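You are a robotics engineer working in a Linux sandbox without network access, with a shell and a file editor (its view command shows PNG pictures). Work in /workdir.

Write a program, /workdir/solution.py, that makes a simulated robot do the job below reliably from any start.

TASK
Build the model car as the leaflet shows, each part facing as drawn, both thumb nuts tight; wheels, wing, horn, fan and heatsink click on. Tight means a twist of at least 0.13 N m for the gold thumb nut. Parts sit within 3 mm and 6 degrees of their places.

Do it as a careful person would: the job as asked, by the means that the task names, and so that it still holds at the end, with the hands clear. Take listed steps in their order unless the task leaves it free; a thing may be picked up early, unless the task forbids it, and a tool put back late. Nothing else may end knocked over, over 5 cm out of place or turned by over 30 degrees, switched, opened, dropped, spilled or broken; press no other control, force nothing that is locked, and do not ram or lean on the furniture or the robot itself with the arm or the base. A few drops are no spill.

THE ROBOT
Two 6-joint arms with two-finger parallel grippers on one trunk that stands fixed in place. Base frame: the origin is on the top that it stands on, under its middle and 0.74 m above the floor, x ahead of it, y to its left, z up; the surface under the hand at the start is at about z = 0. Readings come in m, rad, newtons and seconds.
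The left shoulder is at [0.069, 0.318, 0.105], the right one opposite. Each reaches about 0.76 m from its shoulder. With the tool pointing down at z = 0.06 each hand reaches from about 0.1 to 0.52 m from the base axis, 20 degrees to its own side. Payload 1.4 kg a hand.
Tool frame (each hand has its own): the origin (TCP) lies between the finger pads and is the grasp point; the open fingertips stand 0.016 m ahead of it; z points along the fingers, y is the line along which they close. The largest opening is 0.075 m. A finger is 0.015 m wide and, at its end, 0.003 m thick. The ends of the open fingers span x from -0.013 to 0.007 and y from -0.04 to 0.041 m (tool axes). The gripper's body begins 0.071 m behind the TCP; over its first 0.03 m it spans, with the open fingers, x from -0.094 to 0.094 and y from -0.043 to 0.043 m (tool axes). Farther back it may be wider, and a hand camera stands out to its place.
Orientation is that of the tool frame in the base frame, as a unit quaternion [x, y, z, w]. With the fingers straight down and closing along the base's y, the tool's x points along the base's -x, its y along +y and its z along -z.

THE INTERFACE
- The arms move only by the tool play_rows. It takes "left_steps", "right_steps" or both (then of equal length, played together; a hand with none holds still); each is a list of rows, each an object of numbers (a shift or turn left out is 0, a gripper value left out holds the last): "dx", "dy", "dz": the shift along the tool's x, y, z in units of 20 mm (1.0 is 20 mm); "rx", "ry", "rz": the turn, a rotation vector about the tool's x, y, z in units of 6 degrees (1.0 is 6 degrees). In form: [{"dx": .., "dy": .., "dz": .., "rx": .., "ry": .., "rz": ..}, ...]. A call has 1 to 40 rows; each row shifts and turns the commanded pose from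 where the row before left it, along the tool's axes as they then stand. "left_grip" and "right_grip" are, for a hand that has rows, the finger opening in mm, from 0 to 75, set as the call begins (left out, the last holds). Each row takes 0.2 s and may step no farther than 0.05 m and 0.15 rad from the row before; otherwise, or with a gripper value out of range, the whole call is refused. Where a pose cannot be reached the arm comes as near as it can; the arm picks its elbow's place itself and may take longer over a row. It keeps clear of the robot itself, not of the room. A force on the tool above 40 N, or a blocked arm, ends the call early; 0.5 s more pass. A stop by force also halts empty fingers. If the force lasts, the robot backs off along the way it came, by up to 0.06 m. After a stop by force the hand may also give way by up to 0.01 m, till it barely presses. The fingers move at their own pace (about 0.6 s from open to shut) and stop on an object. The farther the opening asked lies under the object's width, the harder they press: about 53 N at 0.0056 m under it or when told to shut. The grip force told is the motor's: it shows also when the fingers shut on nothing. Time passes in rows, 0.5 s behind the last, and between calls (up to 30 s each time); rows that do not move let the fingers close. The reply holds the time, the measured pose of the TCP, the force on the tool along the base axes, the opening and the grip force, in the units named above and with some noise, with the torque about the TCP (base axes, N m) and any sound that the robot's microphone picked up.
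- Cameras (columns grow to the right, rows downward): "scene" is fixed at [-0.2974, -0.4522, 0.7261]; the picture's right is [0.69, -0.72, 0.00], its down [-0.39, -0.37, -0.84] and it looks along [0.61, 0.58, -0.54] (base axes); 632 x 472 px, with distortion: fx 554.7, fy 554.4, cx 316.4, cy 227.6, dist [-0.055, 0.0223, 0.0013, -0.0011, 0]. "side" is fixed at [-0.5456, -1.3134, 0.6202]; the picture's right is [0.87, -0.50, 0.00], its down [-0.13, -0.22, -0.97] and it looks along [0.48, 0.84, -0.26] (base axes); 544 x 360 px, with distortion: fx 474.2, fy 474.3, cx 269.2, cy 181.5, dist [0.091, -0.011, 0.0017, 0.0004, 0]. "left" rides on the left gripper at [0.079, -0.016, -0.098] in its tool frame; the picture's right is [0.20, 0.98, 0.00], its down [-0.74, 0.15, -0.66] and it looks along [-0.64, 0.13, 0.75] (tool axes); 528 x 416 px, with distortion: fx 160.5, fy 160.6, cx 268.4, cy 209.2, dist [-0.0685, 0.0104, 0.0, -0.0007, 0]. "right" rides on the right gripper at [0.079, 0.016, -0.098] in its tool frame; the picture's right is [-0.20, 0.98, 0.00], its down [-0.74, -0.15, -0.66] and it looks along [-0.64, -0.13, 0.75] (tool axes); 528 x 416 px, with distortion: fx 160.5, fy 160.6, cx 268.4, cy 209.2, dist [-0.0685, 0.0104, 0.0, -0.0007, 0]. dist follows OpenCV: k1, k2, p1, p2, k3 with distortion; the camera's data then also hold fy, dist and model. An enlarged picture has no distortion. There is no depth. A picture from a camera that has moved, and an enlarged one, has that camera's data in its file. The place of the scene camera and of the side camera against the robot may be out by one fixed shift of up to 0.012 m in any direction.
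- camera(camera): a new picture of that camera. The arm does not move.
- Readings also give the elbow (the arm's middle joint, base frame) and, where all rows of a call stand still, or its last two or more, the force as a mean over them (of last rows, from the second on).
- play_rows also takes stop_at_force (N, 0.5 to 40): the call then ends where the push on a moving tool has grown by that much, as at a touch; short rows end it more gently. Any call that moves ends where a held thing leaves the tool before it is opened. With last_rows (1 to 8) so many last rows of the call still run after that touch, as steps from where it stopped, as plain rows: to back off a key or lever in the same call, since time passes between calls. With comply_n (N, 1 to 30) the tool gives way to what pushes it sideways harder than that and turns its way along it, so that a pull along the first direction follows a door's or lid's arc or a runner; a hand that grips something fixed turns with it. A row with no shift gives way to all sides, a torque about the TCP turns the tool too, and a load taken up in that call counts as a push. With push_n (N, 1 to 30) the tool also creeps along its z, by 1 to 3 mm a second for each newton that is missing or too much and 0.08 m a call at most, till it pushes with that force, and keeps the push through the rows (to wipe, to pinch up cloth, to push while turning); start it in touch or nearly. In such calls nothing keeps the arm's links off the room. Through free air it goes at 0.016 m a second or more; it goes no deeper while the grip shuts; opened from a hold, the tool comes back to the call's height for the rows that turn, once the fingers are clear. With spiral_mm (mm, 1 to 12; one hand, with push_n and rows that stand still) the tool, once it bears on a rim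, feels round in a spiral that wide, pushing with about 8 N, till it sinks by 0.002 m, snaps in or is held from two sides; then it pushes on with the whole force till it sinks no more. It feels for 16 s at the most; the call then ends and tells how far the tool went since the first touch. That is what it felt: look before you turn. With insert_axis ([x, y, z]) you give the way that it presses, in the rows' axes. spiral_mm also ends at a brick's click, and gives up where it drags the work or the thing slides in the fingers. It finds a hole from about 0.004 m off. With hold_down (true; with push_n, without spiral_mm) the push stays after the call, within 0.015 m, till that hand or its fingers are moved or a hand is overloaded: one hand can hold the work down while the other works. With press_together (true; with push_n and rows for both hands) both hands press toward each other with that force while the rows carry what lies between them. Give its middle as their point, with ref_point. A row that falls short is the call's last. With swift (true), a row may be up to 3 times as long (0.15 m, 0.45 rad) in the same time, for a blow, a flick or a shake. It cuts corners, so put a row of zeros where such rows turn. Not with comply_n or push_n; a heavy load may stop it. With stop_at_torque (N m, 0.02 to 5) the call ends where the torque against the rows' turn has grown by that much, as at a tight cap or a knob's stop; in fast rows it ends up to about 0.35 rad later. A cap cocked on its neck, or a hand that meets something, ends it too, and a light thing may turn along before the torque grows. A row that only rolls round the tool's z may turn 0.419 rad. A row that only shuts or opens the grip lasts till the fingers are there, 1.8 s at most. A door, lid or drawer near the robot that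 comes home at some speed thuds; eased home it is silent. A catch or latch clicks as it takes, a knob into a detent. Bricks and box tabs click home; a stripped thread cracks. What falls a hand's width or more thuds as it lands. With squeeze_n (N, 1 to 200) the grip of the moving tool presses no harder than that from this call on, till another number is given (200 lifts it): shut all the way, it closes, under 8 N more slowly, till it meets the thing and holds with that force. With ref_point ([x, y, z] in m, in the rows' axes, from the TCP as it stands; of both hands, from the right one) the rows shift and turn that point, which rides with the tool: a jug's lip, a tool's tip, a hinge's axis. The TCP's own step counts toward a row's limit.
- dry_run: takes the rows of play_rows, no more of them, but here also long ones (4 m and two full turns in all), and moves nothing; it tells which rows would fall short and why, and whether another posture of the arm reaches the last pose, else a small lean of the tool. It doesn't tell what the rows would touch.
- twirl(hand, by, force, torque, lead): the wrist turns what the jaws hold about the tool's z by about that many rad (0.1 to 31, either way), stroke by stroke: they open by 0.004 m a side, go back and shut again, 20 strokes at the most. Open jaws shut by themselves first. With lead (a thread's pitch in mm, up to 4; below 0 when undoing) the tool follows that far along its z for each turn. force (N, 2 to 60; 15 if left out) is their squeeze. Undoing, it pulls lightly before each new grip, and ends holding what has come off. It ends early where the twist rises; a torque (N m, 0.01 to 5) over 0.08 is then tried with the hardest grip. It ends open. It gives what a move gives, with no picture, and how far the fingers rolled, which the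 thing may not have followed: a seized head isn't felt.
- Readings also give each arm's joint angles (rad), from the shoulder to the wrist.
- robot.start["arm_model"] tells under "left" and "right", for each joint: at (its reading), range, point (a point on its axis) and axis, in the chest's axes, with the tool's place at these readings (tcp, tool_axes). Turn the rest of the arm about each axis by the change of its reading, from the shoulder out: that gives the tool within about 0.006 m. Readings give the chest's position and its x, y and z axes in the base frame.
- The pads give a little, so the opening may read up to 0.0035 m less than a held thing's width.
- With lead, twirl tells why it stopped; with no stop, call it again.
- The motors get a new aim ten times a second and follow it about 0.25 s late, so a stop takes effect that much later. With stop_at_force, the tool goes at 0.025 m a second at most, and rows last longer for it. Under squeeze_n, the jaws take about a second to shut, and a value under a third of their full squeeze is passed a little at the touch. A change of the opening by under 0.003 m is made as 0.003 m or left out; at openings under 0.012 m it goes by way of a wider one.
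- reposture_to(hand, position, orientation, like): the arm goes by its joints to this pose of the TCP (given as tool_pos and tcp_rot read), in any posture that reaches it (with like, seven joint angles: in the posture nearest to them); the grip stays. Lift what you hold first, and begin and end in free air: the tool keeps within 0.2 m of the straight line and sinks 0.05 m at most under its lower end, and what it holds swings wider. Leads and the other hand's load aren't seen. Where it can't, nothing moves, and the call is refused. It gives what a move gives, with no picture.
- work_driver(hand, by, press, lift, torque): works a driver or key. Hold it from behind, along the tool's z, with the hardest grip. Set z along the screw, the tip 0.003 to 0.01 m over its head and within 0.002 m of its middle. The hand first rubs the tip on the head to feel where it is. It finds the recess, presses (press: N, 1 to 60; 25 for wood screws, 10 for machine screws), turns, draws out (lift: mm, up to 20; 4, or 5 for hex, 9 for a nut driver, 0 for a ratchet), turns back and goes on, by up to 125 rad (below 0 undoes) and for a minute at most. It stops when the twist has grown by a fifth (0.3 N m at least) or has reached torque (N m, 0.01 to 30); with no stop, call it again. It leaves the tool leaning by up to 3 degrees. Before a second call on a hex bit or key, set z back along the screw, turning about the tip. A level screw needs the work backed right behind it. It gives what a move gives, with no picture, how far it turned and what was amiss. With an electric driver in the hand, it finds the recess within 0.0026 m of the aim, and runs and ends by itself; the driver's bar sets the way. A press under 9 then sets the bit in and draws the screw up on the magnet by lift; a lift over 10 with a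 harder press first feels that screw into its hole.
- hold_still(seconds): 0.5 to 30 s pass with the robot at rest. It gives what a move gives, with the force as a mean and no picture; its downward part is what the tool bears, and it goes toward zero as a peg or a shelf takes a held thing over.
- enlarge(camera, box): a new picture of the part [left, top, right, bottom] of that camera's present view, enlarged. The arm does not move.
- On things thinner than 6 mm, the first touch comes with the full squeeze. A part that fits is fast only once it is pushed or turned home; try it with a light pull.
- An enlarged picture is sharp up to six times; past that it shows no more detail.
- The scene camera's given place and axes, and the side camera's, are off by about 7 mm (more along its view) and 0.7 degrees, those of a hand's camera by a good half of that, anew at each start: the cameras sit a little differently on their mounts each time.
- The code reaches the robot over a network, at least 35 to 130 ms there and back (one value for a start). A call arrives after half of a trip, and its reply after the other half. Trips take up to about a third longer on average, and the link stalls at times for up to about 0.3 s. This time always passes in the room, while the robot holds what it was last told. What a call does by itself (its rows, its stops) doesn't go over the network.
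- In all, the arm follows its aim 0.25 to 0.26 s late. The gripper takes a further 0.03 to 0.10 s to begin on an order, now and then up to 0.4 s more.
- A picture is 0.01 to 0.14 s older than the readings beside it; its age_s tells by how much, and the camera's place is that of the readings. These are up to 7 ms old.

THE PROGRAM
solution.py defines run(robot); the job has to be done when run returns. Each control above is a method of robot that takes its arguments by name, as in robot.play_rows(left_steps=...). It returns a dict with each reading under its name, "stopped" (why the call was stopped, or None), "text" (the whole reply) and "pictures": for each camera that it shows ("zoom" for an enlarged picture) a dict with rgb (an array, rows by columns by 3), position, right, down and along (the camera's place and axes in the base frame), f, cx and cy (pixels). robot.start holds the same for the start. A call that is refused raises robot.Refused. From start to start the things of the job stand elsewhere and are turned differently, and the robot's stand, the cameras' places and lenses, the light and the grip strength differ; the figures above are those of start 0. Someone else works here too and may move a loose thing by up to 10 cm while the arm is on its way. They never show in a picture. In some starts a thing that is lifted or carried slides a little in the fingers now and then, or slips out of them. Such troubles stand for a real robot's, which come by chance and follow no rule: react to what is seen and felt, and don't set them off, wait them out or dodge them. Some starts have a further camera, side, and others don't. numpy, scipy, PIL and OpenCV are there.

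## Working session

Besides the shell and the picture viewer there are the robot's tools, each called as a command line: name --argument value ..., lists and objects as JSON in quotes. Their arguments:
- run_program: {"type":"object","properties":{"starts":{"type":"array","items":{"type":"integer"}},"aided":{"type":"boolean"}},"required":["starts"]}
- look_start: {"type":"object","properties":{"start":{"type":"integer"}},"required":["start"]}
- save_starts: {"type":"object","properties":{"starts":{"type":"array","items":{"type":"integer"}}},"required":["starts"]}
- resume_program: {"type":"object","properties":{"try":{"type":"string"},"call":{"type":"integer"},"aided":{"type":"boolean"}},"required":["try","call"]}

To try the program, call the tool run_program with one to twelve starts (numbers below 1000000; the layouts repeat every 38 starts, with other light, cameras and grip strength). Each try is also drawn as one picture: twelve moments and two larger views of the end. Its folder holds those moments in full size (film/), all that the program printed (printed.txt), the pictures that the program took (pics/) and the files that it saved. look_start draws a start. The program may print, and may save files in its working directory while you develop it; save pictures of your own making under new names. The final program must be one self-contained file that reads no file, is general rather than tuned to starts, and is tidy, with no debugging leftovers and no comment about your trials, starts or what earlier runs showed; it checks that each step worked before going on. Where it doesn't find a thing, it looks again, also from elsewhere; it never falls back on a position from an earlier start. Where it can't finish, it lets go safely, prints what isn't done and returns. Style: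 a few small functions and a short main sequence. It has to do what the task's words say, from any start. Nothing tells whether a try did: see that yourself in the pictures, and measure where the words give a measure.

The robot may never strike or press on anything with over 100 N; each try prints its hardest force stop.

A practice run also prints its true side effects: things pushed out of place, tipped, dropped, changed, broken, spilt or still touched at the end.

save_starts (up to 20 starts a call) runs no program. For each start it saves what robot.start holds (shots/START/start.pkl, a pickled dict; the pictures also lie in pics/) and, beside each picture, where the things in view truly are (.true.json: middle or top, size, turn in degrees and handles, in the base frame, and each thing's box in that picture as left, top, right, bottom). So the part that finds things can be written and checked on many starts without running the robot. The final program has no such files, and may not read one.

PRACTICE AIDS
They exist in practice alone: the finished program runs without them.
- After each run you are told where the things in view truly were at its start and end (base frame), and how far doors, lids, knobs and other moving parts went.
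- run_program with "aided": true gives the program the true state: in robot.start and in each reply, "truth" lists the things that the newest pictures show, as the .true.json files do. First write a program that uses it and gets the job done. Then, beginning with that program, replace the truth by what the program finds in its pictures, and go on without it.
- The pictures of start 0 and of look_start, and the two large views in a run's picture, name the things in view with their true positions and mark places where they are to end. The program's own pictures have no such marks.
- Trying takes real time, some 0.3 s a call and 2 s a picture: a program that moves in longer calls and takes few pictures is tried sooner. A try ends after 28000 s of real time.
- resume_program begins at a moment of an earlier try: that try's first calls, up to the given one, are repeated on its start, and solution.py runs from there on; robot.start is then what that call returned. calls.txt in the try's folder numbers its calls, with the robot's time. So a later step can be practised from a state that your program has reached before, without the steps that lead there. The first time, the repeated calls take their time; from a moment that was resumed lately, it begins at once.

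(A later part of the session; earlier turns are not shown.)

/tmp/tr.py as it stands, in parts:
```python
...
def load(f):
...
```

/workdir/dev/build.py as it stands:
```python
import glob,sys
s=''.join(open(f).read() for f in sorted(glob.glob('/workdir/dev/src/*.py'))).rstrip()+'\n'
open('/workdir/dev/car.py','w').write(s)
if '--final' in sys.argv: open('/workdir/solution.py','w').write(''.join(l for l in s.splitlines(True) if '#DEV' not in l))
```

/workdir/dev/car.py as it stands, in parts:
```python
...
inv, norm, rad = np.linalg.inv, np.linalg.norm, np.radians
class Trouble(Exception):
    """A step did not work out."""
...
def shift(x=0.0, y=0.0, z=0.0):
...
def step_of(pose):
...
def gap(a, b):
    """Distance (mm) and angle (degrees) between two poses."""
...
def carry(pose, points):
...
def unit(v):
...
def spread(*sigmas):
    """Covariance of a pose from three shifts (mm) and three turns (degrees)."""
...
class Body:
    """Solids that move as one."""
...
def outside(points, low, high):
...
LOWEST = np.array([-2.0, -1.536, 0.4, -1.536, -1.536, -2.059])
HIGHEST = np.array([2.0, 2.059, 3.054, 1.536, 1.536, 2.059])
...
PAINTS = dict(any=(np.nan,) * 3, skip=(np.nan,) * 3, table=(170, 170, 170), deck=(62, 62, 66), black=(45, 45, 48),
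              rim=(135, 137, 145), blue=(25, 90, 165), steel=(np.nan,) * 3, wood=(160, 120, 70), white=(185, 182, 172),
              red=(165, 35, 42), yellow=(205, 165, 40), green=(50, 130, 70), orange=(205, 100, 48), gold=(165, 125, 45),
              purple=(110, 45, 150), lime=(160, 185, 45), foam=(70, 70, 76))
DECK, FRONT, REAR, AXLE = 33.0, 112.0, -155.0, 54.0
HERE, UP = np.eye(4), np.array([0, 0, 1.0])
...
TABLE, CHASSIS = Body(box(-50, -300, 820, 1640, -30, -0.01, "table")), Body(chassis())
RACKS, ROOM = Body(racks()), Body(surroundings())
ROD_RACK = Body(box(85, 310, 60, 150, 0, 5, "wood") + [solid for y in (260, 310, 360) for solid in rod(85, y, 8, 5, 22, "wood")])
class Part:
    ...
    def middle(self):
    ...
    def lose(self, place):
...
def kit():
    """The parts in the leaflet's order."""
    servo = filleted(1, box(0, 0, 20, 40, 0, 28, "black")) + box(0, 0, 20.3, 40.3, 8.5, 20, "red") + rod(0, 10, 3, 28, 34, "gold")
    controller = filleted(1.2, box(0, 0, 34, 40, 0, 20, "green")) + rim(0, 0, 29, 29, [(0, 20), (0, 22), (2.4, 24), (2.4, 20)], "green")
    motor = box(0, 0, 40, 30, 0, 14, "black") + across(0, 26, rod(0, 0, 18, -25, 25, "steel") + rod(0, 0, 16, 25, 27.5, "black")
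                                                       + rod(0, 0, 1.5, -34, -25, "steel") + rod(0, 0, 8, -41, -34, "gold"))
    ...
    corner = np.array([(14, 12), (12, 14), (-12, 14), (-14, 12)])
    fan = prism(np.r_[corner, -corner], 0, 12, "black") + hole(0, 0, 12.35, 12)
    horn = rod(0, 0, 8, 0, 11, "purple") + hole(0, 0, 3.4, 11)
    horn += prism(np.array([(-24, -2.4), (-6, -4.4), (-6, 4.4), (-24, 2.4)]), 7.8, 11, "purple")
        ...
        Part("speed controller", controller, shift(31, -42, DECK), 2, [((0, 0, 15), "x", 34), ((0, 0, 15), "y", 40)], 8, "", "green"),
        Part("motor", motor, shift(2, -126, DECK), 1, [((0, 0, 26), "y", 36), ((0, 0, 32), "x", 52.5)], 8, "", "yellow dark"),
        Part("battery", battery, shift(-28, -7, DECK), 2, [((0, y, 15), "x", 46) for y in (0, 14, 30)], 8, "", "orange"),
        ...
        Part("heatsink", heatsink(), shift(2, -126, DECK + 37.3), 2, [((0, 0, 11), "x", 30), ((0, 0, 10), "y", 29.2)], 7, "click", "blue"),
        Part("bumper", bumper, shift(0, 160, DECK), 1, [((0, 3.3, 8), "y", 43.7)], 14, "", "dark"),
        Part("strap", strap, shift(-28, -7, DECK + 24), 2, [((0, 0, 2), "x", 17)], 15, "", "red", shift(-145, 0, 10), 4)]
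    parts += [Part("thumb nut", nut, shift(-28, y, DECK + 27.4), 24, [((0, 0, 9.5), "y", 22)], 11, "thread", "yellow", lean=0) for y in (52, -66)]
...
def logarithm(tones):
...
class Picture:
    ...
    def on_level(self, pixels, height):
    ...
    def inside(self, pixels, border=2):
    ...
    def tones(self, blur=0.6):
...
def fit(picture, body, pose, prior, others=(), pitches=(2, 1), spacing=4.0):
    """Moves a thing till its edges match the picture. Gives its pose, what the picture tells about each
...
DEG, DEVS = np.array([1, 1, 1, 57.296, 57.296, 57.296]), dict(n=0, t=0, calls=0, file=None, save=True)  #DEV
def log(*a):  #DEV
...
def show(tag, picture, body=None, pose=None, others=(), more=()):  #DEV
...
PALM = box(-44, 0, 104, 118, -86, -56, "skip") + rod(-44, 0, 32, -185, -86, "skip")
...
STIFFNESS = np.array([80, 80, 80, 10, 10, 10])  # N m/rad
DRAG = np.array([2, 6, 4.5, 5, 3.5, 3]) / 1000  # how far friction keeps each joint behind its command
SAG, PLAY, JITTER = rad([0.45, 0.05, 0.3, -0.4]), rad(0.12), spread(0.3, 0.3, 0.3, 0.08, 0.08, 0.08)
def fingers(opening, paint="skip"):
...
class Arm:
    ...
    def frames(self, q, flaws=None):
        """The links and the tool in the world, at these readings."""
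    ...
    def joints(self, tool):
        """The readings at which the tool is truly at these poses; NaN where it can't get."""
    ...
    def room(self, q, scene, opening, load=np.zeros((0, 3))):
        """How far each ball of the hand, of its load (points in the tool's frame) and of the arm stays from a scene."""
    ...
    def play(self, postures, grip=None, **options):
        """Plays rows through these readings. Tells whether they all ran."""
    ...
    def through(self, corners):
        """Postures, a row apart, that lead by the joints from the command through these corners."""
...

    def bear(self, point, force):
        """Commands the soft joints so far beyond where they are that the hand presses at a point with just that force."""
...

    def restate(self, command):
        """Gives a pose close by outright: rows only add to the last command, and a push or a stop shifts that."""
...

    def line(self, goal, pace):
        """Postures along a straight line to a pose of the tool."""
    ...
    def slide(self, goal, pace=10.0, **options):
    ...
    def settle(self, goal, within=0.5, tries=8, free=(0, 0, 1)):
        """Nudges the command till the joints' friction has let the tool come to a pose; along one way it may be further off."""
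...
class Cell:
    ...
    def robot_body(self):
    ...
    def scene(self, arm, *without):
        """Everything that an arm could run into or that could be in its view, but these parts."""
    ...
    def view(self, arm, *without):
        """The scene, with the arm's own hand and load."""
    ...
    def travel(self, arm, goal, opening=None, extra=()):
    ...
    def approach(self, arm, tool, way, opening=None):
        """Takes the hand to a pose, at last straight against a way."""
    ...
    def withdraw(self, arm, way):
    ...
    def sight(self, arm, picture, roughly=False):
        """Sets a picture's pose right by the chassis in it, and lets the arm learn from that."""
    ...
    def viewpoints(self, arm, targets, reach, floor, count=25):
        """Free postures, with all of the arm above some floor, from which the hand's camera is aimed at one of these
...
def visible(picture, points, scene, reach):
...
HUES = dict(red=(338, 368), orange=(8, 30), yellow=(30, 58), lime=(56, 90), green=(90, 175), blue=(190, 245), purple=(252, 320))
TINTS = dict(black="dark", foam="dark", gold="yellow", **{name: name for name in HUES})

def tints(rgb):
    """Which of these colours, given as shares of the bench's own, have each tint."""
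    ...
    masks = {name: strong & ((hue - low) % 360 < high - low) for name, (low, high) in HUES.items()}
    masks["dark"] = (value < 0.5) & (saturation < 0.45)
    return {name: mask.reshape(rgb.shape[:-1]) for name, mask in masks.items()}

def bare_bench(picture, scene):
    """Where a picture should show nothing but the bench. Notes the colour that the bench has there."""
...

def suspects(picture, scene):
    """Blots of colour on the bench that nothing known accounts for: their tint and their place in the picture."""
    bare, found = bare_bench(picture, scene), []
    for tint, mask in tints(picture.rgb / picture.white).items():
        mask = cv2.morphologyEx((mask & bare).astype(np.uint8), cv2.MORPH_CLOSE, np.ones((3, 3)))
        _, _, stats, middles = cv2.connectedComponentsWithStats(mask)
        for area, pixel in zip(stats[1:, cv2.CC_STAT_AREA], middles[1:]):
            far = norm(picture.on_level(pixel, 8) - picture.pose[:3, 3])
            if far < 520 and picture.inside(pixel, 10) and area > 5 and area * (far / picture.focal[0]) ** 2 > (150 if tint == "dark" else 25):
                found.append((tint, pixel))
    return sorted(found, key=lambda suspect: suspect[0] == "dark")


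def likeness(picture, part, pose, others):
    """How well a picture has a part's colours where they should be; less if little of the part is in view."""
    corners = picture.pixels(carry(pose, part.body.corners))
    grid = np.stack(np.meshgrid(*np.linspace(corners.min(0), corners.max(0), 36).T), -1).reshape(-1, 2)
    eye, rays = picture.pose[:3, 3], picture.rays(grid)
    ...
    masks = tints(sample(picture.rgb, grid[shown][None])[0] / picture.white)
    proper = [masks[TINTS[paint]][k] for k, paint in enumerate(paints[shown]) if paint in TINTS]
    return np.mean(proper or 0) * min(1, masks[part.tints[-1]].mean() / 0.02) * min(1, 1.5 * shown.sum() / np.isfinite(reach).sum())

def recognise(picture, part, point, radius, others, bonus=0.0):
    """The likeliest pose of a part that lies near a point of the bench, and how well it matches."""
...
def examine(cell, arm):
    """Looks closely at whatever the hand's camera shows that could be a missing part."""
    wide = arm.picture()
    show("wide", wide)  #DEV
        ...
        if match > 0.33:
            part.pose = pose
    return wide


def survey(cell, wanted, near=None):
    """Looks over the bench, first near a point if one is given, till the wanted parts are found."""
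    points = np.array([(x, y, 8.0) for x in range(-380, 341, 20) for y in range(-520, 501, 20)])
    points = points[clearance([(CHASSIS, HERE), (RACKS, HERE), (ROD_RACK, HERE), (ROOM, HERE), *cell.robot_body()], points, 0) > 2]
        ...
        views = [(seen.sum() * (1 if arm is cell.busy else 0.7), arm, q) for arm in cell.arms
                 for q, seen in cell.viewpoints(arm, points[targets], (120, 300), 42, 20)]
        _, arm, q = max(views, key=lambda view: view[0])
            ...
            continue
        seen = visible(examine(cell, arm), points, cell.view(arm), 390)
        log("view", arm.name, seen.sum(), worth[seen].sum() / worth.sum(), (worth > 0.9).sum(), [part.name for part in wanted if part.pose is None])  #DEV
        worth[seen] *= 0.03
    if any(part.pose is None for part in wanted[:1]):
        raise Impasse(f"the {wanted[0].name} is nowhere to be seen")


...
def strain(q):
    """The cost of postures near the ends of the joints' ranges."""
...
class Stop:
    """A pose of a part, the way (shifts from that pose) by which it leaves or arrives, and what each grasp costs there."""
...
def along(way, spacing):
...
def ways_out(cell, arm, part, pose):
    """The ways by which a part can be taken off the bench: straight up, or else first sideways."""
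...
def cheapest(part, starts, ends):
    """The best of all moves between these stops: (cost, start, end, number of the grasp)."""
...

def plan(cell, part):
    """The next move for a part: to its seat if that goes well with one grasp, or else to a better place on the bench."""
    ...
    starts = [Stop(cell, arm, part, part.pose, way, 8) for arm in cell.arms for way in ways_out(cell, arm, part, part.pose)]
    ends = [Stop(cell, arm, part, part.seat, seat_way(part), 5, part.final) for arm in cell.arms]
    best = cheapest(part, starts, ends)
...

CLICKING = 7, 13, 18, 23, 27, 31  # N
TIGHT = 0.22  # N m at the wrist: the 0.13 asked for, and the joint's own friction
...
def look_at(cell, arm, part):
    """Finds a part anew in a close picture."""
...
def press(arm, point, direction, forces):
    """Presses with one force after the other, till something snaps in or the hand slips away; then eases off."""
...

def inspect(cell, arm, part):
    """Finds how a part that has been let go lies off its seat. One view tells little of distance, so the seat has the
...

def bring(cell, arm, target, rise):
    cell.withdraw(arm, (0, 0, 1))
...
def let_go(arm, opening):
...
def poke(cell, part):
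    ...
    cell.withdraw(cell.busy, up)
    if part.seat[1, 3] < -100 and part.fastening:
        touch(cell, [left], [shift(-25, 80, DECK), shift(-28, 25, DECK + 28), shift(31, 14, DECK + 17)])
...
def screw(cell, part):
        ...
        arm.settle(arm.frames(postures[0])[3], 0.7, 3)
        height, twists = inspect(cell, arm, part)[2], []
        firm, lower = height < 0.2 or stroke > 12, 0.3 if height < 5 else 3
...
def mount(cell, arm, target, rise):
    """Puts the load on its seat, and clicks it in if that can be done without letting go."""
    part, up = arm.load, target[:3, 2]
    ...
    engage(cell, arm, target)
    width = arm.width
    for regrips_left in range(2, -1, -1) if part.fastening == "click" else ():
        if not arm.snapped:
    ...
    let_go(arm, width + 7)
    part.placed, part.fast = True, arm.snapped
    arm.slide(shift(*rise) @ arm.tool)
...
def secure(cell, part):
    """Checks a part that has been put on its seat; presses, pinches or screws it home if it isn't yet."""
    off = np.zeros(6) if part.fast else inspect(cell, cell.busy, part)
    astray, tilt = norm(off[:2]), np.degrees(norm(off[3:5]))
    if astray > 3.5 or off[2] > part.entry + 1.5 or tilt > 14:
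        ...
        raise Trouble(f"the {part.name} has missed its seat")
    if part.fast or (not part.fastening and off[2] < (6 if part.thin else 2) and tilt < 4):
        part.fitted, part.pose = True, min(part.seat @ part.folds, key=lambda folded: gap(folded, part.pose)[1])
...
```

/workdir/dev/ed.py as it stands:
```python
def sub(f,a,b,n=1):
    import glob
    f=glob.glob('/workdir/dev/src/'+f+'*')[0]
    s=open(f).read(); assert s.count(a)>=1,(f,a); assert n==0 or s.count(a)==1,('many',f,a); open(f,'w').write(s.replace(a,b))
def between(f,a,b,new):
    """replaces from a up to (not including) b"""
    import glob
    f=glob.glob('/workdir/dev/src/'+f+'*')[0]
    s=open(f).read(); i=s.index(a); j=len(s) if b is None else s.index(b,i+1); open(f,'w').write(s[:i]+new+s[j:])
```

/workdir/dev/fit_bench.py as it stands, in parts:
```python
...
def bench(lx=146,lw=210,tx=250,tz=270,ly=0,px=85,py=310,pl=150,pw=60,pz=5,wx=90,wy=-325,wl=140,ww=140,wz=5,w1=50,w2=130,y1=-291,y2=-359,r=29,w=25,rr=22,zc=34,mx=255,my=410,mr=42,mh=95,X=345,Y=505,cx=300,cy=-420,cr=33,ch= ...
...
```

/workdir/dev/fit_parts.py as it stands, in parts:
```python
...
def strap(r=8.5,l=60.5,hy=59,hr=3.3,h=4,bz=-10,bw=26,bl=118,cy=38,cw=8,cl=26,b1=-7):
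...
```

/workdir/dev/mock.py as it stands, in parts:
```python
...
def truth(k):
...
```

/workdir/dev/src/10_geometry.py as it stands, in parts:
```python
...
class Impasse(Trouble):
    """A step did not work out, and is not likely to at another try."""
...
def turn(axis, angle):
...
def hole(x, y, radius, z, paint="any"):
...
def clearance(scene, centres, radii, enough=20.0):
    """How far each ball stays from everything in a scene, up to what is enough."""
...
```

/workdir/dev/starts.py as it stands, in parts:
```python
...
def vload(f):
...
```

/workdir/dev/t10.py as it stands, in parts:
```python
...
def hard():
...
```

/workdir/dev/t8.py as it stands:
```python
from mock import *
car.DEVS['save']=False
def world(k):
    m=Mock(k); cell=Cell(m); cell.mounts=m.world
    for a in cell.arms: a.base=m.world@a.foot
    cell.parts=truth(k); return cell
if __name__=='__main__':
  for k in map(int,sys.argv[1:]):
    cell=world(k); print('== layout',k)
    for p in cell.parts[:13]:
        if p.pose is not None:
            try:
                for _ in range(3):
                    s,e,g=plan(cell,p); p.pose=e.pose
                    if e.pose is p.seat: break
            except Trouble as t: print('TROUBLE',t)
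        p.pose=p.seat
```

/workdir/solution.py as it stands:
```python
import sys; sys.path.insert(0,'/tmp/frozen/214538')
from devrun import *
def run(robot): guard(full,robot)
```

View /tmp/a.png

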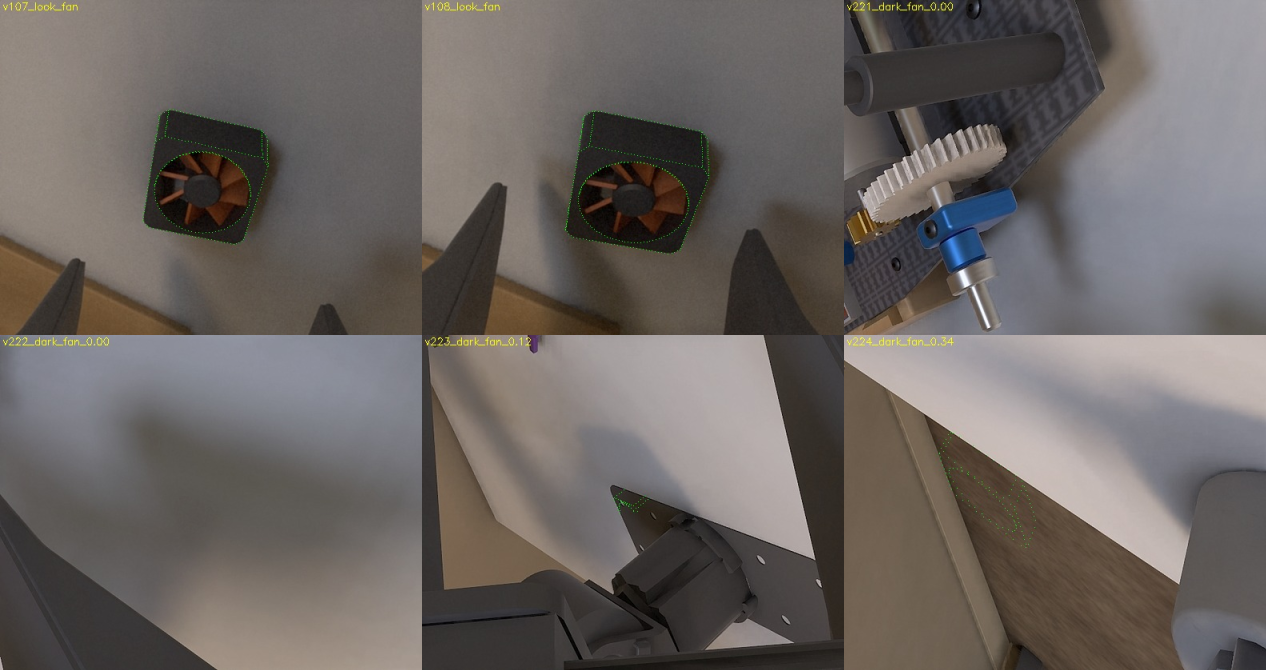

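```bash
cd /workdir/dev && cat > /tmp/e.py <<'E'
import sys; sys.path.insert(0,'/workdir/dev')
from ed import *
sub('70','''TINTS = dict(black="dark", foam="dark", gold="yellow", **{name: name for name in HUES})''','''TINTS = dict(black="dark", foam="grey", gold="yellow", **{name: name for name in HUES})
NEAR, FAR = np.array([-385, -520, -50]), np.array([345, 510, 200])  # corners of the stretch of bench to be searched
SIGHT = 330''')
sub('70','''    masks["dark"] = (value < 0.5) & (saturation < 0.45)
''','''    masks["dark"], masks["grey"] = (value < 0.42) & (saturation < 0.45), (value < 0.62) & (saturation < 0.35)
''')
between('70','def suspects(','def likeness(','''def suspects(picture, scene):
    """Sharp blots of colour on the bench that nothing known accounts for: their tint and their place in the picture."""
    bare, found = bare_bench(picture, scene), []
    steep = cv2.morphologyEx(logarithm(picture.tones()), cv2.MORPH_GRADIENT, np.ones((3, 3))).max(2) > 0.2
    for tint, mask in tints(picture.rgb / picture.white).items():
        mask = cv2.morphologyEx((mask & bare & (steep | (tint != "grey"))).astype(np.uint8), cv2.MORPH_CLOSE, np.ones((5, 5) if tint == "grey" else (3, 3)))
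        _, _, stats, middles = cv2.connectedComponentsWithStats(mask)
        for area, pixel in zip(stats[1:, cv2.CC_STAT_AREA], middles[1:]):
            point = picture.on_level(pixel, 8)
            far = norm(point - picture.pose[:3, 3])
            size = area * (far / picture.focal[0]) ** 2
            if far < SIGHT and picture.inside(pixel, 10) and not outside(point, NEAR, FAR)[0] and area > 5 and size > (20 if tint in HUES else 120):
                found.append((tint, pixel))
    return sorted(found, key=lambda suspect: suspect[0] not in HUES)


''')
sub('30','14, "", "dark"),','14, "", "grey"),')
sub('70','''    """Looks closely at whatever the hand's camera shows that could be a missing part."""
    wide = arm.picture()''','''    """Looks closely at whatever the hand's camera shows that could be a missing part. Gives the picture, and the places
    that are worth another look."""
    wide, leads = arm.picture(), []''')
sub('70','''            part.pose = pose
    return wide
''','''            part.pose = pose
        elif match > 0.15 or tint in HUES:
            leads.append(point)
    return wide, leads
''')
sub('70','''range(-380, 341, 20) for y in range(-520, 501, 20)]''','''range(NEAR[0], FAR[0], 20) for y in range(NEAR[1], FAR[1], 20)]''')
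sub('70','(120, 300), 42, 20)]','(120, SIGHT / 1.3), 42, 20)]')
sub('70','''        seen = visible(examine(cell, arm), points, cell.view(arm), 390)
''','''        wide, leads = examine(cell, arm)
        seen = visible(wide, points, cell.view(arm), SIGHT - 10)
''')
sub('70','''        worth[seen] *= 0.03
''','''        worth[seen] *= 0.03
        for lead in leads:
            worth[norm(points - lead, axis=1) < 25] *= 12
''')
between('90','def inspect(','def bring(','''def look_from_aside(cell, arm, part):
    """Takes the camera to where it sees a part from another side."""
    point = np.r_[part.middle[:2], carry(part.pose, part.body.corners)[:, 2].max() + 1]

    def bearing(q):
        return unit((arm.frames(q)[3] @ arm.mount)[:3, 3] - point)

    before = bearing(arm.q)
    cell.withdraw(arm, UP)
    views = [q for q, seen in cell.viewpoints(arm, point[None], (110, 190), 0) if seen[0]]
    if views:
        cell.travel(arm, min(views, key=lambda q: 10 * max(0.6, bearing(q) @ before) + norm(q - arm.q)))


def match_views(part, views, pose, doubt):
    """Fits a part to several pictures. Gives how well it then matches them all, its pose, and the share of its edges found."""
    for picture, others in views:
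        pose, told, _ = fit(picture, part.body, pose, doubt, others, (3, 2, 1))
        doubt = inv(inv(doubt) + told)
    shares = [fit(picture, part.body, pose, JITTER, others, (1,))[2] for picture, others in views]
    return sum(share * (0.05 + likeness(picture, part, pose, others)) for share, (picture, others) in zip(shares, views)), pose, max(shares)


def inspect(cell, arm, part, height):
    """Finds how a part that has been let go lies off its seat; from a second side too, unless it is down to that height."""
    views, seat = [], min(part.seat @ part.folds, key=lambda folded: gap(folded, part.pose)[1])
    trials = [(guess, spread(0.7, 0.7, 3, 2, 2, 2), 1) for guess in (part.pose, seat, seat @ shift(z=part.entry / 2))]
    trials += [(seat, spread(0.7, 0.7, 0.7, 1, 1, 1.5), 1.1)] * (part.fastening != "thread")
    for again in False, True:
        if again:
            look_from_aside(cell, arm, part)
        picture = arm.picture(part.middle, 70)
        cell.sight(arm, picture)
        views.insert(0, (picture, cell.view(arm, part)))
        bare_bench(*views[0])
        results = [(benefit, *match_views(part, views, guess, doubt)) for guess, doubt, benefit in trials]
        _, _, pose, share = max(results, key=lambda result: result[0] * result[1])
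        off = step_of(inv(seat) @ pose)
        log("  INSPECT", part.name, np.array([f[1] for f in results]), share, off * DEG); show("seated " + part.name, picture, part.body, pose, views[0][1])  #DEV
        if share > 0.25 and norm(off[:2]) < 2.5 and off[2] < height and norm(off[3:5]) < rad(10 if part.fastening else 4):
            break
    if share < 0.25:
        part.lose(part.middle)
        raise Trouble(f"the {part.name} is not on its seat")
    part.pose = pose
    return off


''')
sub('90','inspect(cell, arm, part)[2], []','inspect(cell, arm, part, 15)[2], []')
sub('90','''    off = np.zeros(6) if part.fast else inspect(cell, cell.busy, part)
''','''    height = part.entry if part.fastening else 6 if part.thin else 2.3
    off = np.zeros(6) if part.fast else inspect(cell, cell.busy, part, height)
''')
sub('90','off[2] < (6 if part.thin else 2) and tilt < 4','off[2] < height and tilt < 4.5')
between('90','    width = arm.width\n    for regrips','    part.placed, part.fast','''    if part.fastening == "click" and not arm.snapped:
        overhang = max(0, STAND_END - target[1, 3])
        press(arm, target[:3, 3], unit(np.array([0, overhang / 150, -1])), CLICKING[:4] if overhang else CLICKING)
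    let_go(arm, arm.width + 7)
''')
sub('90','''clicks it in if that can be done without letting go."""''','''clicks it in if that can be done without letting go. Behind the stand the push
    slants toward it, lest the car tips."""''')
sub('90','if part.seat[1, 3] < -100 and part.fastening:','if part.seat[1, 3] < STAND_END and part.fastening:')
sub('30','DECK, FRONT, REAR, AXLE = 33.0, 112.0, -155.0, 54.0','DECK, FRONT, REAR, AXLE, STAND_END = 33.0, 112.0, -155.0, 54.0, -87.0')
sub('90','CLICKING = 7, 13, 18, 23, 27, 31','CLICKING = 7, 13, 17, 21, 25, 29, 32')
E
python3 /tmp/e.py && python3 build.py && cat > /tmp/x.py <<'E'
import sys; sys.path.insert(0,'/workdir/dev')
from mock import *
import glob, collections, car
from car import *
# how well do the suspects cover the true parts in the saved wide pictures?
C=collections.Counter(); miss=[]
for d in sorted(glob.glob('/workdir/runs/040*')+glob.glob('/workdir/runs/036*')):
    k=int(d.split('start')[1])%38; T=[p for p in truth(k) if p.slot is None and p.pose is not None]
    cell=pickle.load(open(glob.glob(d+'/ck*survey.pkl')[0],'rb')); first=min(int(f.split('/v')[-1][:3]) for f in glob.glob(d+'/v*look*.pkl'))
    for f in sorted(glob.glob(d+'/v*wide.pkl')):
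        if int(f.split('/v')[-1][:3])>first: break
        p=vload(f); arm=min(cell.arms,key=lambda a:np.nan_to_num(norm(a.joints(p.pose@inv(a.mount))[0]),nan=9)); tool=p.pose@inv(arm.mount)
        sc=[(TABLE,HERE),(CHASSIS,HERE),(RACKS,HERE),(ROD_RACK,HERE),(ROOM,HERE),*cell.robot_body(),(Body(fingers(75)+PALM),tool)]+[(q.body,q.pose) for q in kit() if q.slot is not None]
        S=suspects(p,sc); pts=[p.on_level(px,8)[0] for t,px in S]
        for (t,px),pt in zip(S,pts): C['false',t]+=not any(norm((pt-q.middle)[:2])<q.body.radius+15 for q in T)
        C['pics']+=1
        for q in T:
            if visible(p,np.array([q.middle]),sc,320)[0]:
                ok=any(t in q.tints and norm((p.on_level(px,q.body.middle[2])[0]-q.middle)[:2])<14+.4*q.body.radius for t,px in S); C[q.name,ok]+=1
                if not ok: miss.append((q.name,f[14:]))
print(dict(C)); print(miss)
E
python3 /tmp/x.py
```

```text
{('false', 'orange'): 41, ('false', 'yellow'): 40, ('false', 'blue'): 1, ('false', 'dark'): 84, ('false', 'grey'): 76, 'pics': 66, ('motor', True): 6, ('battery', True): 9, ('heatsink', True): 9, ('false', 'green'): 0, ('false', 'purple'): 4, ('speed controller', True): 10, ('horn', True): 11, ('bumper', True): 13, ('thumb nut', True): 17, ('receiver', True): 7, ('false', 'lime'): 3, ('wing', True): 14, ('fan', True): 6, ('false', 'red'): 6, ('servo', True): 11, ('motor', False): 5, ('wing', False): 1}
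[('motor', '036_start3/v011_wide.pkl'), ('motor', '036_start3/v030_wide.pkl'), ('wing', '036_start6/v042_wide.pkl'), ('motor', '040_start44/v012_wide.pkl'), ('motor', '040_start58/v011_wide.pkl'), ('motor', '040_start59/v011_wide.pkl')]
```

```bash
cd /workdir/dev && cat > /tmp/e.py <<'E'
import sys; sys.path.insert(0,'/workdir/dev')
from ed import *
between('50','    def bear(self','    def restate(self','''    def loaded(self, q, spot, force):
        """The command at which the soft joints, held at a posture, press a spot of the tool's frame with just that force."""
        points = carry(self.frames(q + np.eye(7, 6, -1) / 1000)[3], [spot])[:, 0]
        return np.clip(q + (points[1:] - points[0]) @ force / STIFFNESS, LOWEST + 0.01, HIGHEST - 0.01)

    def bear(self, point, force):
        return self.play(self.through([self.loaded(self.q, carry(inv(self.tool), [point])[0], force)]))

''')
sub('30','''8, "", "yellow dark"),''','''8, "", "grey yellow dark"),''')
between('70','''    proper = [masks''','def recognise(','''    paints = paints[shown]
    proper = {paint: masks[TINTS[paint]][paints == paint] for paint in TINTS if (paints == paint).sum() > 8}
    least = min((hits.mean() / MARKS.get(paint, 0.3) for paint, hits in proper.items() if len(hits) > 0.07 * len(paints)), default=1)
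    plain = np.concatenate([hits for paint, hits in proper.items() if paint not in MARKS] + [[0.5]])
    return plain.mean() * min(1, least) * min(1, 1.5 * shown.sum() / np.isfinite(reach).sum())


''')
sub('70','''TINTS = dict(black="dark", foam="grey", gold="yellow", **{name: name for name in HUES})''','''TINTS = dict(black="dark", foam="grey", gold="yellow", rotor="orange", **{name: name for name in HUES})
MARKS = dict(rotor=0.08)  # paints that have their tint only in some share of them''')
sub('30','hole(0, 0, 12.35, 12)','hole(0, 0, 12.35, 12, "rotor")')
sub('30','''steel=(np.nan,) * 3, ''','''steel=(np.nan,) * 3, rotor=(np.nan,) * 3, ''')
E
python3 /tmp/e.py && python3 build.py && cat > x3.py <<'E'
from devrun import *
def go(cell):
  for i,tilt,op in (1,0,0),(10,55,75),(7,55,75),(8,50,75),(4,30,0):
    p=cell.parts[i]; top=p.body.high[2]; spot=carry(p.pose,[(4 if i==10 else 0,0,top)])[0]; best=[]
    tip=np.array([3,op/2+(2.9 if op else 0),16])
    for a in cell.arms:
        for yaw in range(0,360,15):
            for flip in 0,1:
                R=turn('z',rad(yaw))@turn('x',np.pi-rad(tilt))@turn('z',flip*np.pi); t=tip*(1,1-2*flip,1)
                if (R[:3,:3]@(t-tip*(1,0,1)))[2]>0: t=t*(1,-1,1)
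                T=shift(*spot)@R@shift(*-t); d=np.r_[unit(a.base[:2,3]-spot[:2]),0]
                q=a.joints(np.array([shift(z=25)@T,T,shift(*40*d)@T]))
                if np.isnan(q).any(): continue
                r=a.room(q,cell.scene(a,p),op).min()
                if r>4 and clearance(cell.scene(a,p)[1:],carry(shift(*40*d)@p.pose,p.skin),0).min()>3: best.append((strain(q).max()+10/r,a,T,t,d))
    if not best: log('none',p.name); continue
    _,a,T,t,d=min(best,key=lambda b:b[0])
    cell.approach(a,shift(z=14)@T,UP,op); old=p.pose; look_at(cell,a,p); T=shift(*(p.pose-old)[:2,3],0)@T; old=p.pose
    a.slide(shift(z=3)@T); a.settle(shift(z=3)@T,1,3); a.slide(shift(z=-1)@T)
    P=lambda:carry(a.tool,[t])[0]
    a.bear(P(),-5*UP); p0=P(); log(p.name,'pressed',p0,spot,a.reply[a.name+'_contact_force']); show('press',a.picture(p0,70))
    Q=a.line(shift(*40*d)@a.tool,4); dr=DRAG*np.clip((Q[-1]-a.q)/.004,-1,1)
    a.play([a.loaded(q,t,-5*UP+2*d)+dr for q in Q]); log('  dragged',P()-p0,a.reply[a.name+'_contact_force']); show('drag',a.picture(P(),70)); p.pose=shift(*(P()-p0)[:2],0)@p.pose
    a.restate(a.reading); a.slide(shift(z=20)@a.tool)
    try: look_at(cell,a,p); log('  part went',(p.pose-old)[:3,3],gap(p.pose,old)[1])
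    except Trouble as e: log(e); p.pose=old
E
cd ..; dev/res 040_start59 survey "import x3; x3.go(cell)"
```

```text
040_start59 108
```

resume_program --try "040_start59" --call 108

```text
start 59: the program ran to its end; ended at 209 s after 50 calls; force stops 0; side effects: none; picture: runs/041_start59/film.png
truly, at the start (base frame, m): car motor middle [0.22, -0.328, 0.022], turned -87.0 degrees; steering servo middle [0.273, 0.14, 0.017], turned -167.0 degrees; yellow receiver middle [0.352, 0.194, 0.009], turned 2.0 degrees; green speed controller middle [0.386, 0.386, 0.012], turned 50.0 degrees; hardcase battery middle [0.148, -0.088, 0.012], turned -175.0 degrees; battery strap middle [0.245, -0.07, 0.012], turned -90.0 degrees; front bumper middle [0.537, 0.259, 0.008], turned 3.0 degrees; body post middle [0.475, 0.29, 0.04], turned -90.0 degrees; body post middle [0.475, 0.24, 0.04], turned -90.0 degrees; aerial tube middle [0.474, 0.187, 0.061], turned -90.0 degrees; motor heatsink middle [0.168, -0.192, 0.009], turned 167.0 degrees; steering horn middle [0.101, 0.165, 0.006], turned 153.0 degrees; cooling fan middle [0.338, 0.135, 0.006], turned 37.0 degrees; gold thumb nut middle [0.194, 0.08, 0.007], turned 119.0 degrees; gold thumb nut middle [0.225, 0.331, 0.007], turned -154.0 degrees; rear wing middle [0.319, -0.403, 0.011], turned 7.0 degrees
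truly, at the end (base frame, m): car motor middle [0.22, -0.328, 0.022], turned -87.0 degrees; steering servo middle [0.273, 0.14, 0.017], turned -167.0 degrees; yellow receiver middle [0.316, 0.211, 0.009], turned 2.0 degrees; green speed controller middle [0.386, 0.386, 0.012], turned 50.0 degrees; hardcase battery middle [0.139, -0.052, 0.012], turned -174.0 degrees; battery strap middle [0.245, -0.07, 0.012], turned -90.0 degrees; front bumper middle [0.537, 0.259, 0.008], turned 3.0 degrees; body post middle [0.475, 0.29, 0.04], turned -90.0 degrees; body post middle [0.475, 0.24, 0.04], turned -90.0 degrees; aerial tube middle [0.474, 0.187, 0.061], turned -90.0 degrees; motor heatsink middle [0.172, -0.171, 0.015], turned 168.0 degrees; steering horn middle [0.101, 0.165, 0.006], turned 153.0 degrees; cooling fan middle [0.338, 0.135, 0.006], turned 37.0 degrees; rear wing middle [0.319, -0.403, 0.011], turned 7.0 degrees; car wheel middle [0.44, -0.361, 0.034], turned -90.0 degrees; car wheel middle [0.52, -0.361, 0.034], turned -90.0 degrees
```

```bash
cd /workdir && dev/lg; python3 dev/mont.py /tmp/a.png 4 0.6 runs/041*/v*_drag.jpg
```

```text
[116] receiver pressed [-38.08 264.63 15.87] [-38. 263.77 17.67] [-1.1, 0.0, 4.9]
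[118] dragged [-37.99 17.59 -0.37] [3.5, -1.5, 6.1]
[122] part went [-36.45 16.07 0.45] 1.24
[128] thumb nut pressed [-161.61 401.89 12.79] [-163.22 404. 13.61] [1.7, -1.4, 5.0]
[130] dragged [-43.08 -12.54 -9.99] [4.2, -0.9, -2.2]
[134] the thumb nut is not where it was
[140] heatsink pressed [-220.94 -121.1 15.48] [-223.17 -122.77 18.04] [2.0, -2.5, 6.0]
[142] dragged [-6.33 46.21 -15.48] [2.6, -2.9, 0.9]
[146] the heatsink is not where it was
[146] none bumper
[152] battery pressed [-241.03 -17.01 23.02] [-241.47 -16.82 24.27] [0.5, -1.4, 5.6]
[154] dragged [-7.89 39.47 0. ] [1.1, -3.5, 4.9]
[158] part went [-9.83 34.65 0.22] 0.49
```

View /tmp/a.png

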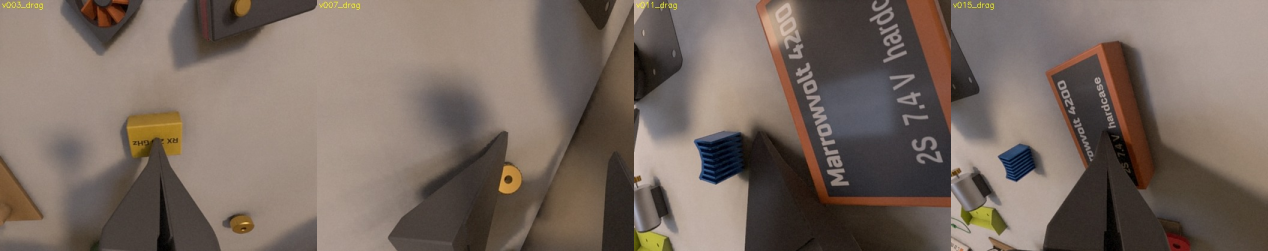

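```bash
cd /workdir/dev && cat > /tmp/e.py <<'E'
import sys; sys.path.insert(0,'/workdir/dev')
from ed import *
sub('30','[((0, 0, 2), "x", 17)], 15','[((0, y, 3), "x", 17) for y in (0, 56)], 15')
between('80','def plan(cell','    ends = [Stop(cell, arm, part, part.seat','''def departures(cell, part):
    if part.slot is None and part.pose[2, 3] < 6 and part.pose[2, 2] > 0.95:
        part.pose = shift(*part.pose[:2, 3]) @ turn("z", np.arctan2(part.pose[1, 0], part.pose[0, 0]))
    return [Stop(cell, arm, part, part.pose, way, 8) for arm in cell.arms for way in ways_out(cell, arm, part, part.pose)]


def out_of_grasp(cell, part):
    return all((stop.costs + part.awkward).min() > 25 for stop in departures(cell, part))


def discomfort(cell, scene, skin):
    """How badly a thing would lie for the hands: too far off, too near an arm's foot, or hemmed in."""
    reach = min(norm(skin.mean(0)[:2] - arm.base[:2, 3]) for arm in cell.arms)
    return max(0, reach - 430, 220 - reach) / 4 + 45 - clearance(scene, skin, 0, 45.0).min()


def strokes(cell, part, strap):
    """Ways to push a part along the bench with the strap's edge: how badly it lies then, the strap's last pose, and its way."""
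    scene, skin = cell.scene(cell.arms[0], part, strap)[1:], carry(part.pose, part.skin)
    least = min(3, clearance(scene, skin, 0).min() - 0.5)
    for heading in rad(np.arange(0, 360, 15)):
        push, outcomes = turn("z", heading)[:3, 0], []
        for far in range(10, 131, 10):
            if clearance(scene, skin + far * push, 0).min() < least:
                break
            outcomes.append((discomfort(cell, scene, skin + far * push) + far / 20, far))
        cost, far = min(outcomes, default=(0, 0))
        for slant, side, beyond in itertools.product(rad([0, -22, 22]), (1, -1), (15, 35)) if far > 15 else ():
            frame = shift(*part.middle[:2], 4) @ turn("z", heading + slant)
            pose = frame @ shift(carry(inv(frame), skin)[:, 0].min() - 16, side * (69 - beyond))
            for back in 0, 40, 80, 120:
                entry = side * back * frame[:3, 1]
                way = np.array([(far + 8) * push, 0 * push, entry, entry + 45 * UP])
                blade = carry(pose, strap.skin) + along(way, 8)[:, None]
                if clearance(scene, blade, 0).min() > 3:
                    yield cost + 8 * abs(slant) + 30 / beyond + back / 40, shift(*way[0]) @ pose, way - way[0]
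                    break


def plan_stroke(cell, part, strap):
    """The best stroke of the strap against a part, as a move from where the strap lies."""
    starts, best = departures(cell, strap), (np.inf,)
    for cost, pose, way in sorted(strokes(cell, part, strap), key=lambda stroke: stroke[0]):
        if cost + 4 > best[0]:
            break
        ends = [Stop(cell, start.arm, strap, pose, way, 0, np.isfinite(start.costs)) for start in starts]
        move = cheapest(strap, starts, ends)
        best = min(best, (cost + move[0], *move[1:]), key=lambda entry: entry[0])
    if not np.isfinite(best[0]):
        raise Impasse(f"the {part.name} lies where the hands can't get at it")
    log("  stroke", part.name, best[1].arm.name, best[0], "push", -best[2].way[1], "entry", best[2].way[2] - best[2].way[1], "grasp", strap.grasps[best[3]][:3, 3], best[1].costs[best[3]], best[2].costs[best[3]])  #DEV
    return best[1:]


def plan(cell, part):
    """The next move for a part: to its seat if that goes well with one grasp, or else to a better place on the bench."""
    starts = departures(cell, part)
''')
E
python3 /tmp/e.py && python3 build.py && cat > t12.py <<'E'
from t10 import *
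import time
def L2(*a):
    if 'stroke' in a[0]: print('   ',*[np.round(x,0) if not isinstance(x,str) else x for x in a[2:]])
car.log=L2
H=sorted(set(hard())|{(0,'thumb nut'),(16,'motor')})
for k,name in H[int(sys.argv[1])::int(sys.argv[2])]:
  for nth in range(1+(name=='thumb nut')):
    cell=world(k); p=[q for q in cell.parts if q.name==name][nth]; strap=cell.parts[9]
    for q in cell.parts[:min(9,cell.parts.index(p))]: q.pose=q.seat
    if p.pose is None or not out_of_grasp(cell,p): continue
    t=time.time(); print(k,name,p.middle[:2].round())
    try:
        for n in range(3):
            s,e,g=plan_stroke(cell,p,strap); p.pose=shift(*-e.way[1]*(1-8/norm(e.way[1])))@p.pose
            if not out_of_grasp(cell,p): break
        else: print('    STILL')
    except Trouble as e: print('    FAIL')
    print('    t',round(time.time()-t))
E
export OMP_NUM_THREADS=1; (timeout 560 python3 t12.py 0 2 > /tmp/a0.txt 2>&1 &) ; timeout 560 python3 t12.py 1 2 > /tmp/a1.txt 2>&1; sleep 5; cat /tmp/a0.txt /tmp/a1.txt | tr -d '\n' | sed 's/  */ /g; s/\.\([] ]\)/\1/g; s/\.0 / /g; s/ t \([0-9]\{1,2\}\)/ t\1\n/g; s/\[ /[/g; s/grasp \[[^]]*\]//g; s/entry//g; s/push//g' | cut -c1-150
```

```text
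2 bumper [169 373] left 45  [0 38 -0]  [0 0 0]  1 3 FAIL t24
 fan [36 470] left 41  [27 -27 -0]  [0 0 0]  1 2 t24
 speed controller [247 250] FAIL t27
 horn [-77 -43] FAIL t48
 bumper [-76 456] left 49  [34 -34 -0]  [0 0 0]  1 2 left 44  [-138 0 -0]  [0 0 0]  1 2 left 16  [-91 -91 -0]  [0 0 0]  1 2 t89
 bumper [187 292] FAIL t11
0 receiver [193 400] FAIL t21
0 thumb nut [149 299] FAIL t21
3 horn [-88 -127] left 9  [-18 -66 -0]  [0 0 0]  1 2 t41
5 motor [220 -263] FAIL t21
7 servo [195 418] FAIL t11
9 thumb nut [22 153] right 22  [-25 95 -0]  [-119 15 0]  1 3 t42
3 speed controller [206 308] left 36  [-10 -37 -0]  [0 0 0]  1 2 FAIL t22
4 horn [72 104] left 37  [-27 27 -0]  [0 0 0]  1 2 FAIL t62
5 fan [165 465] FAIL t12
7 bumper [-34 425] left 20  [-133 -36 -0]  [0 0 0]  1 2 t12
9 speed controller [8 169] left 27  [-133 -36 -0]  [-10 39 -0]  1 4 t43
0 thumb nut [-52 -125] FAIL t33
1 receiver [196 382] left 35  [-19 -33 -0]  [0 0 0]  1 2 t23
3 heatsink [-23 -137] right 25  [-118 0 -0]  [-30 -74 0]  1 2 t43
5 thumb nut [-37 116] FAIL t23
6 servo [74 449] left 16  [-27 -7 -0]  [0 0 0]  1 4 t11
 bumper [165 388] left 42  [0 28 -0]  [0 0 0]  1 2 FAIL t12
 heatsink [113 -65] FAIL t24
 heatsink [-45 -120] right 19  [-88 0 -0]  [-0 -120 0]  1 2 t55
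 battery [-54 -180] left 17  [-104 28 -0]  [0 0 0]  1 2 t47
 receiver [-27 167] FAIL t58
 wing [58 -164] left 48  [24 -14 -0]  [-60 -104 -0]  1 1 t69
 receiver [115 448] FAIL t11
0 speed controller [46 447] FAIL t11
2 battery [52 -164] FAIL t11
4 heatsink [309 -322] FAIL t11
8 thumb nut [-32 -174] left 30  [-55 -55 -0]  [-74 31 -0]  1 2 t52
2 bumper [165 368] FAIL t02
4 heatsink [208 -245] FAIL t12
5 bumper [-58 151] left 15  [-66 18 -0]  [31 116 -0]  1 2 t32
6 speed controller [94 441] FAIL t12
9 bumper [126 457] FAIL t13
0 heatsink [62 -153] FAIL t23
1 bumper [-68 185] left 12  [-58 0 -0]  [0 40 -0]  1 1 t43
1 thumb nut [-26 -140] FAIL t43
4 horn [-11 128] left 16  [-108 0 -0]  [0 120 -0]  1 1 t43
6 heatsink [-32 -169] right 14  [-114 31 -0]  [-10 -39 0]  1 2 t3
```

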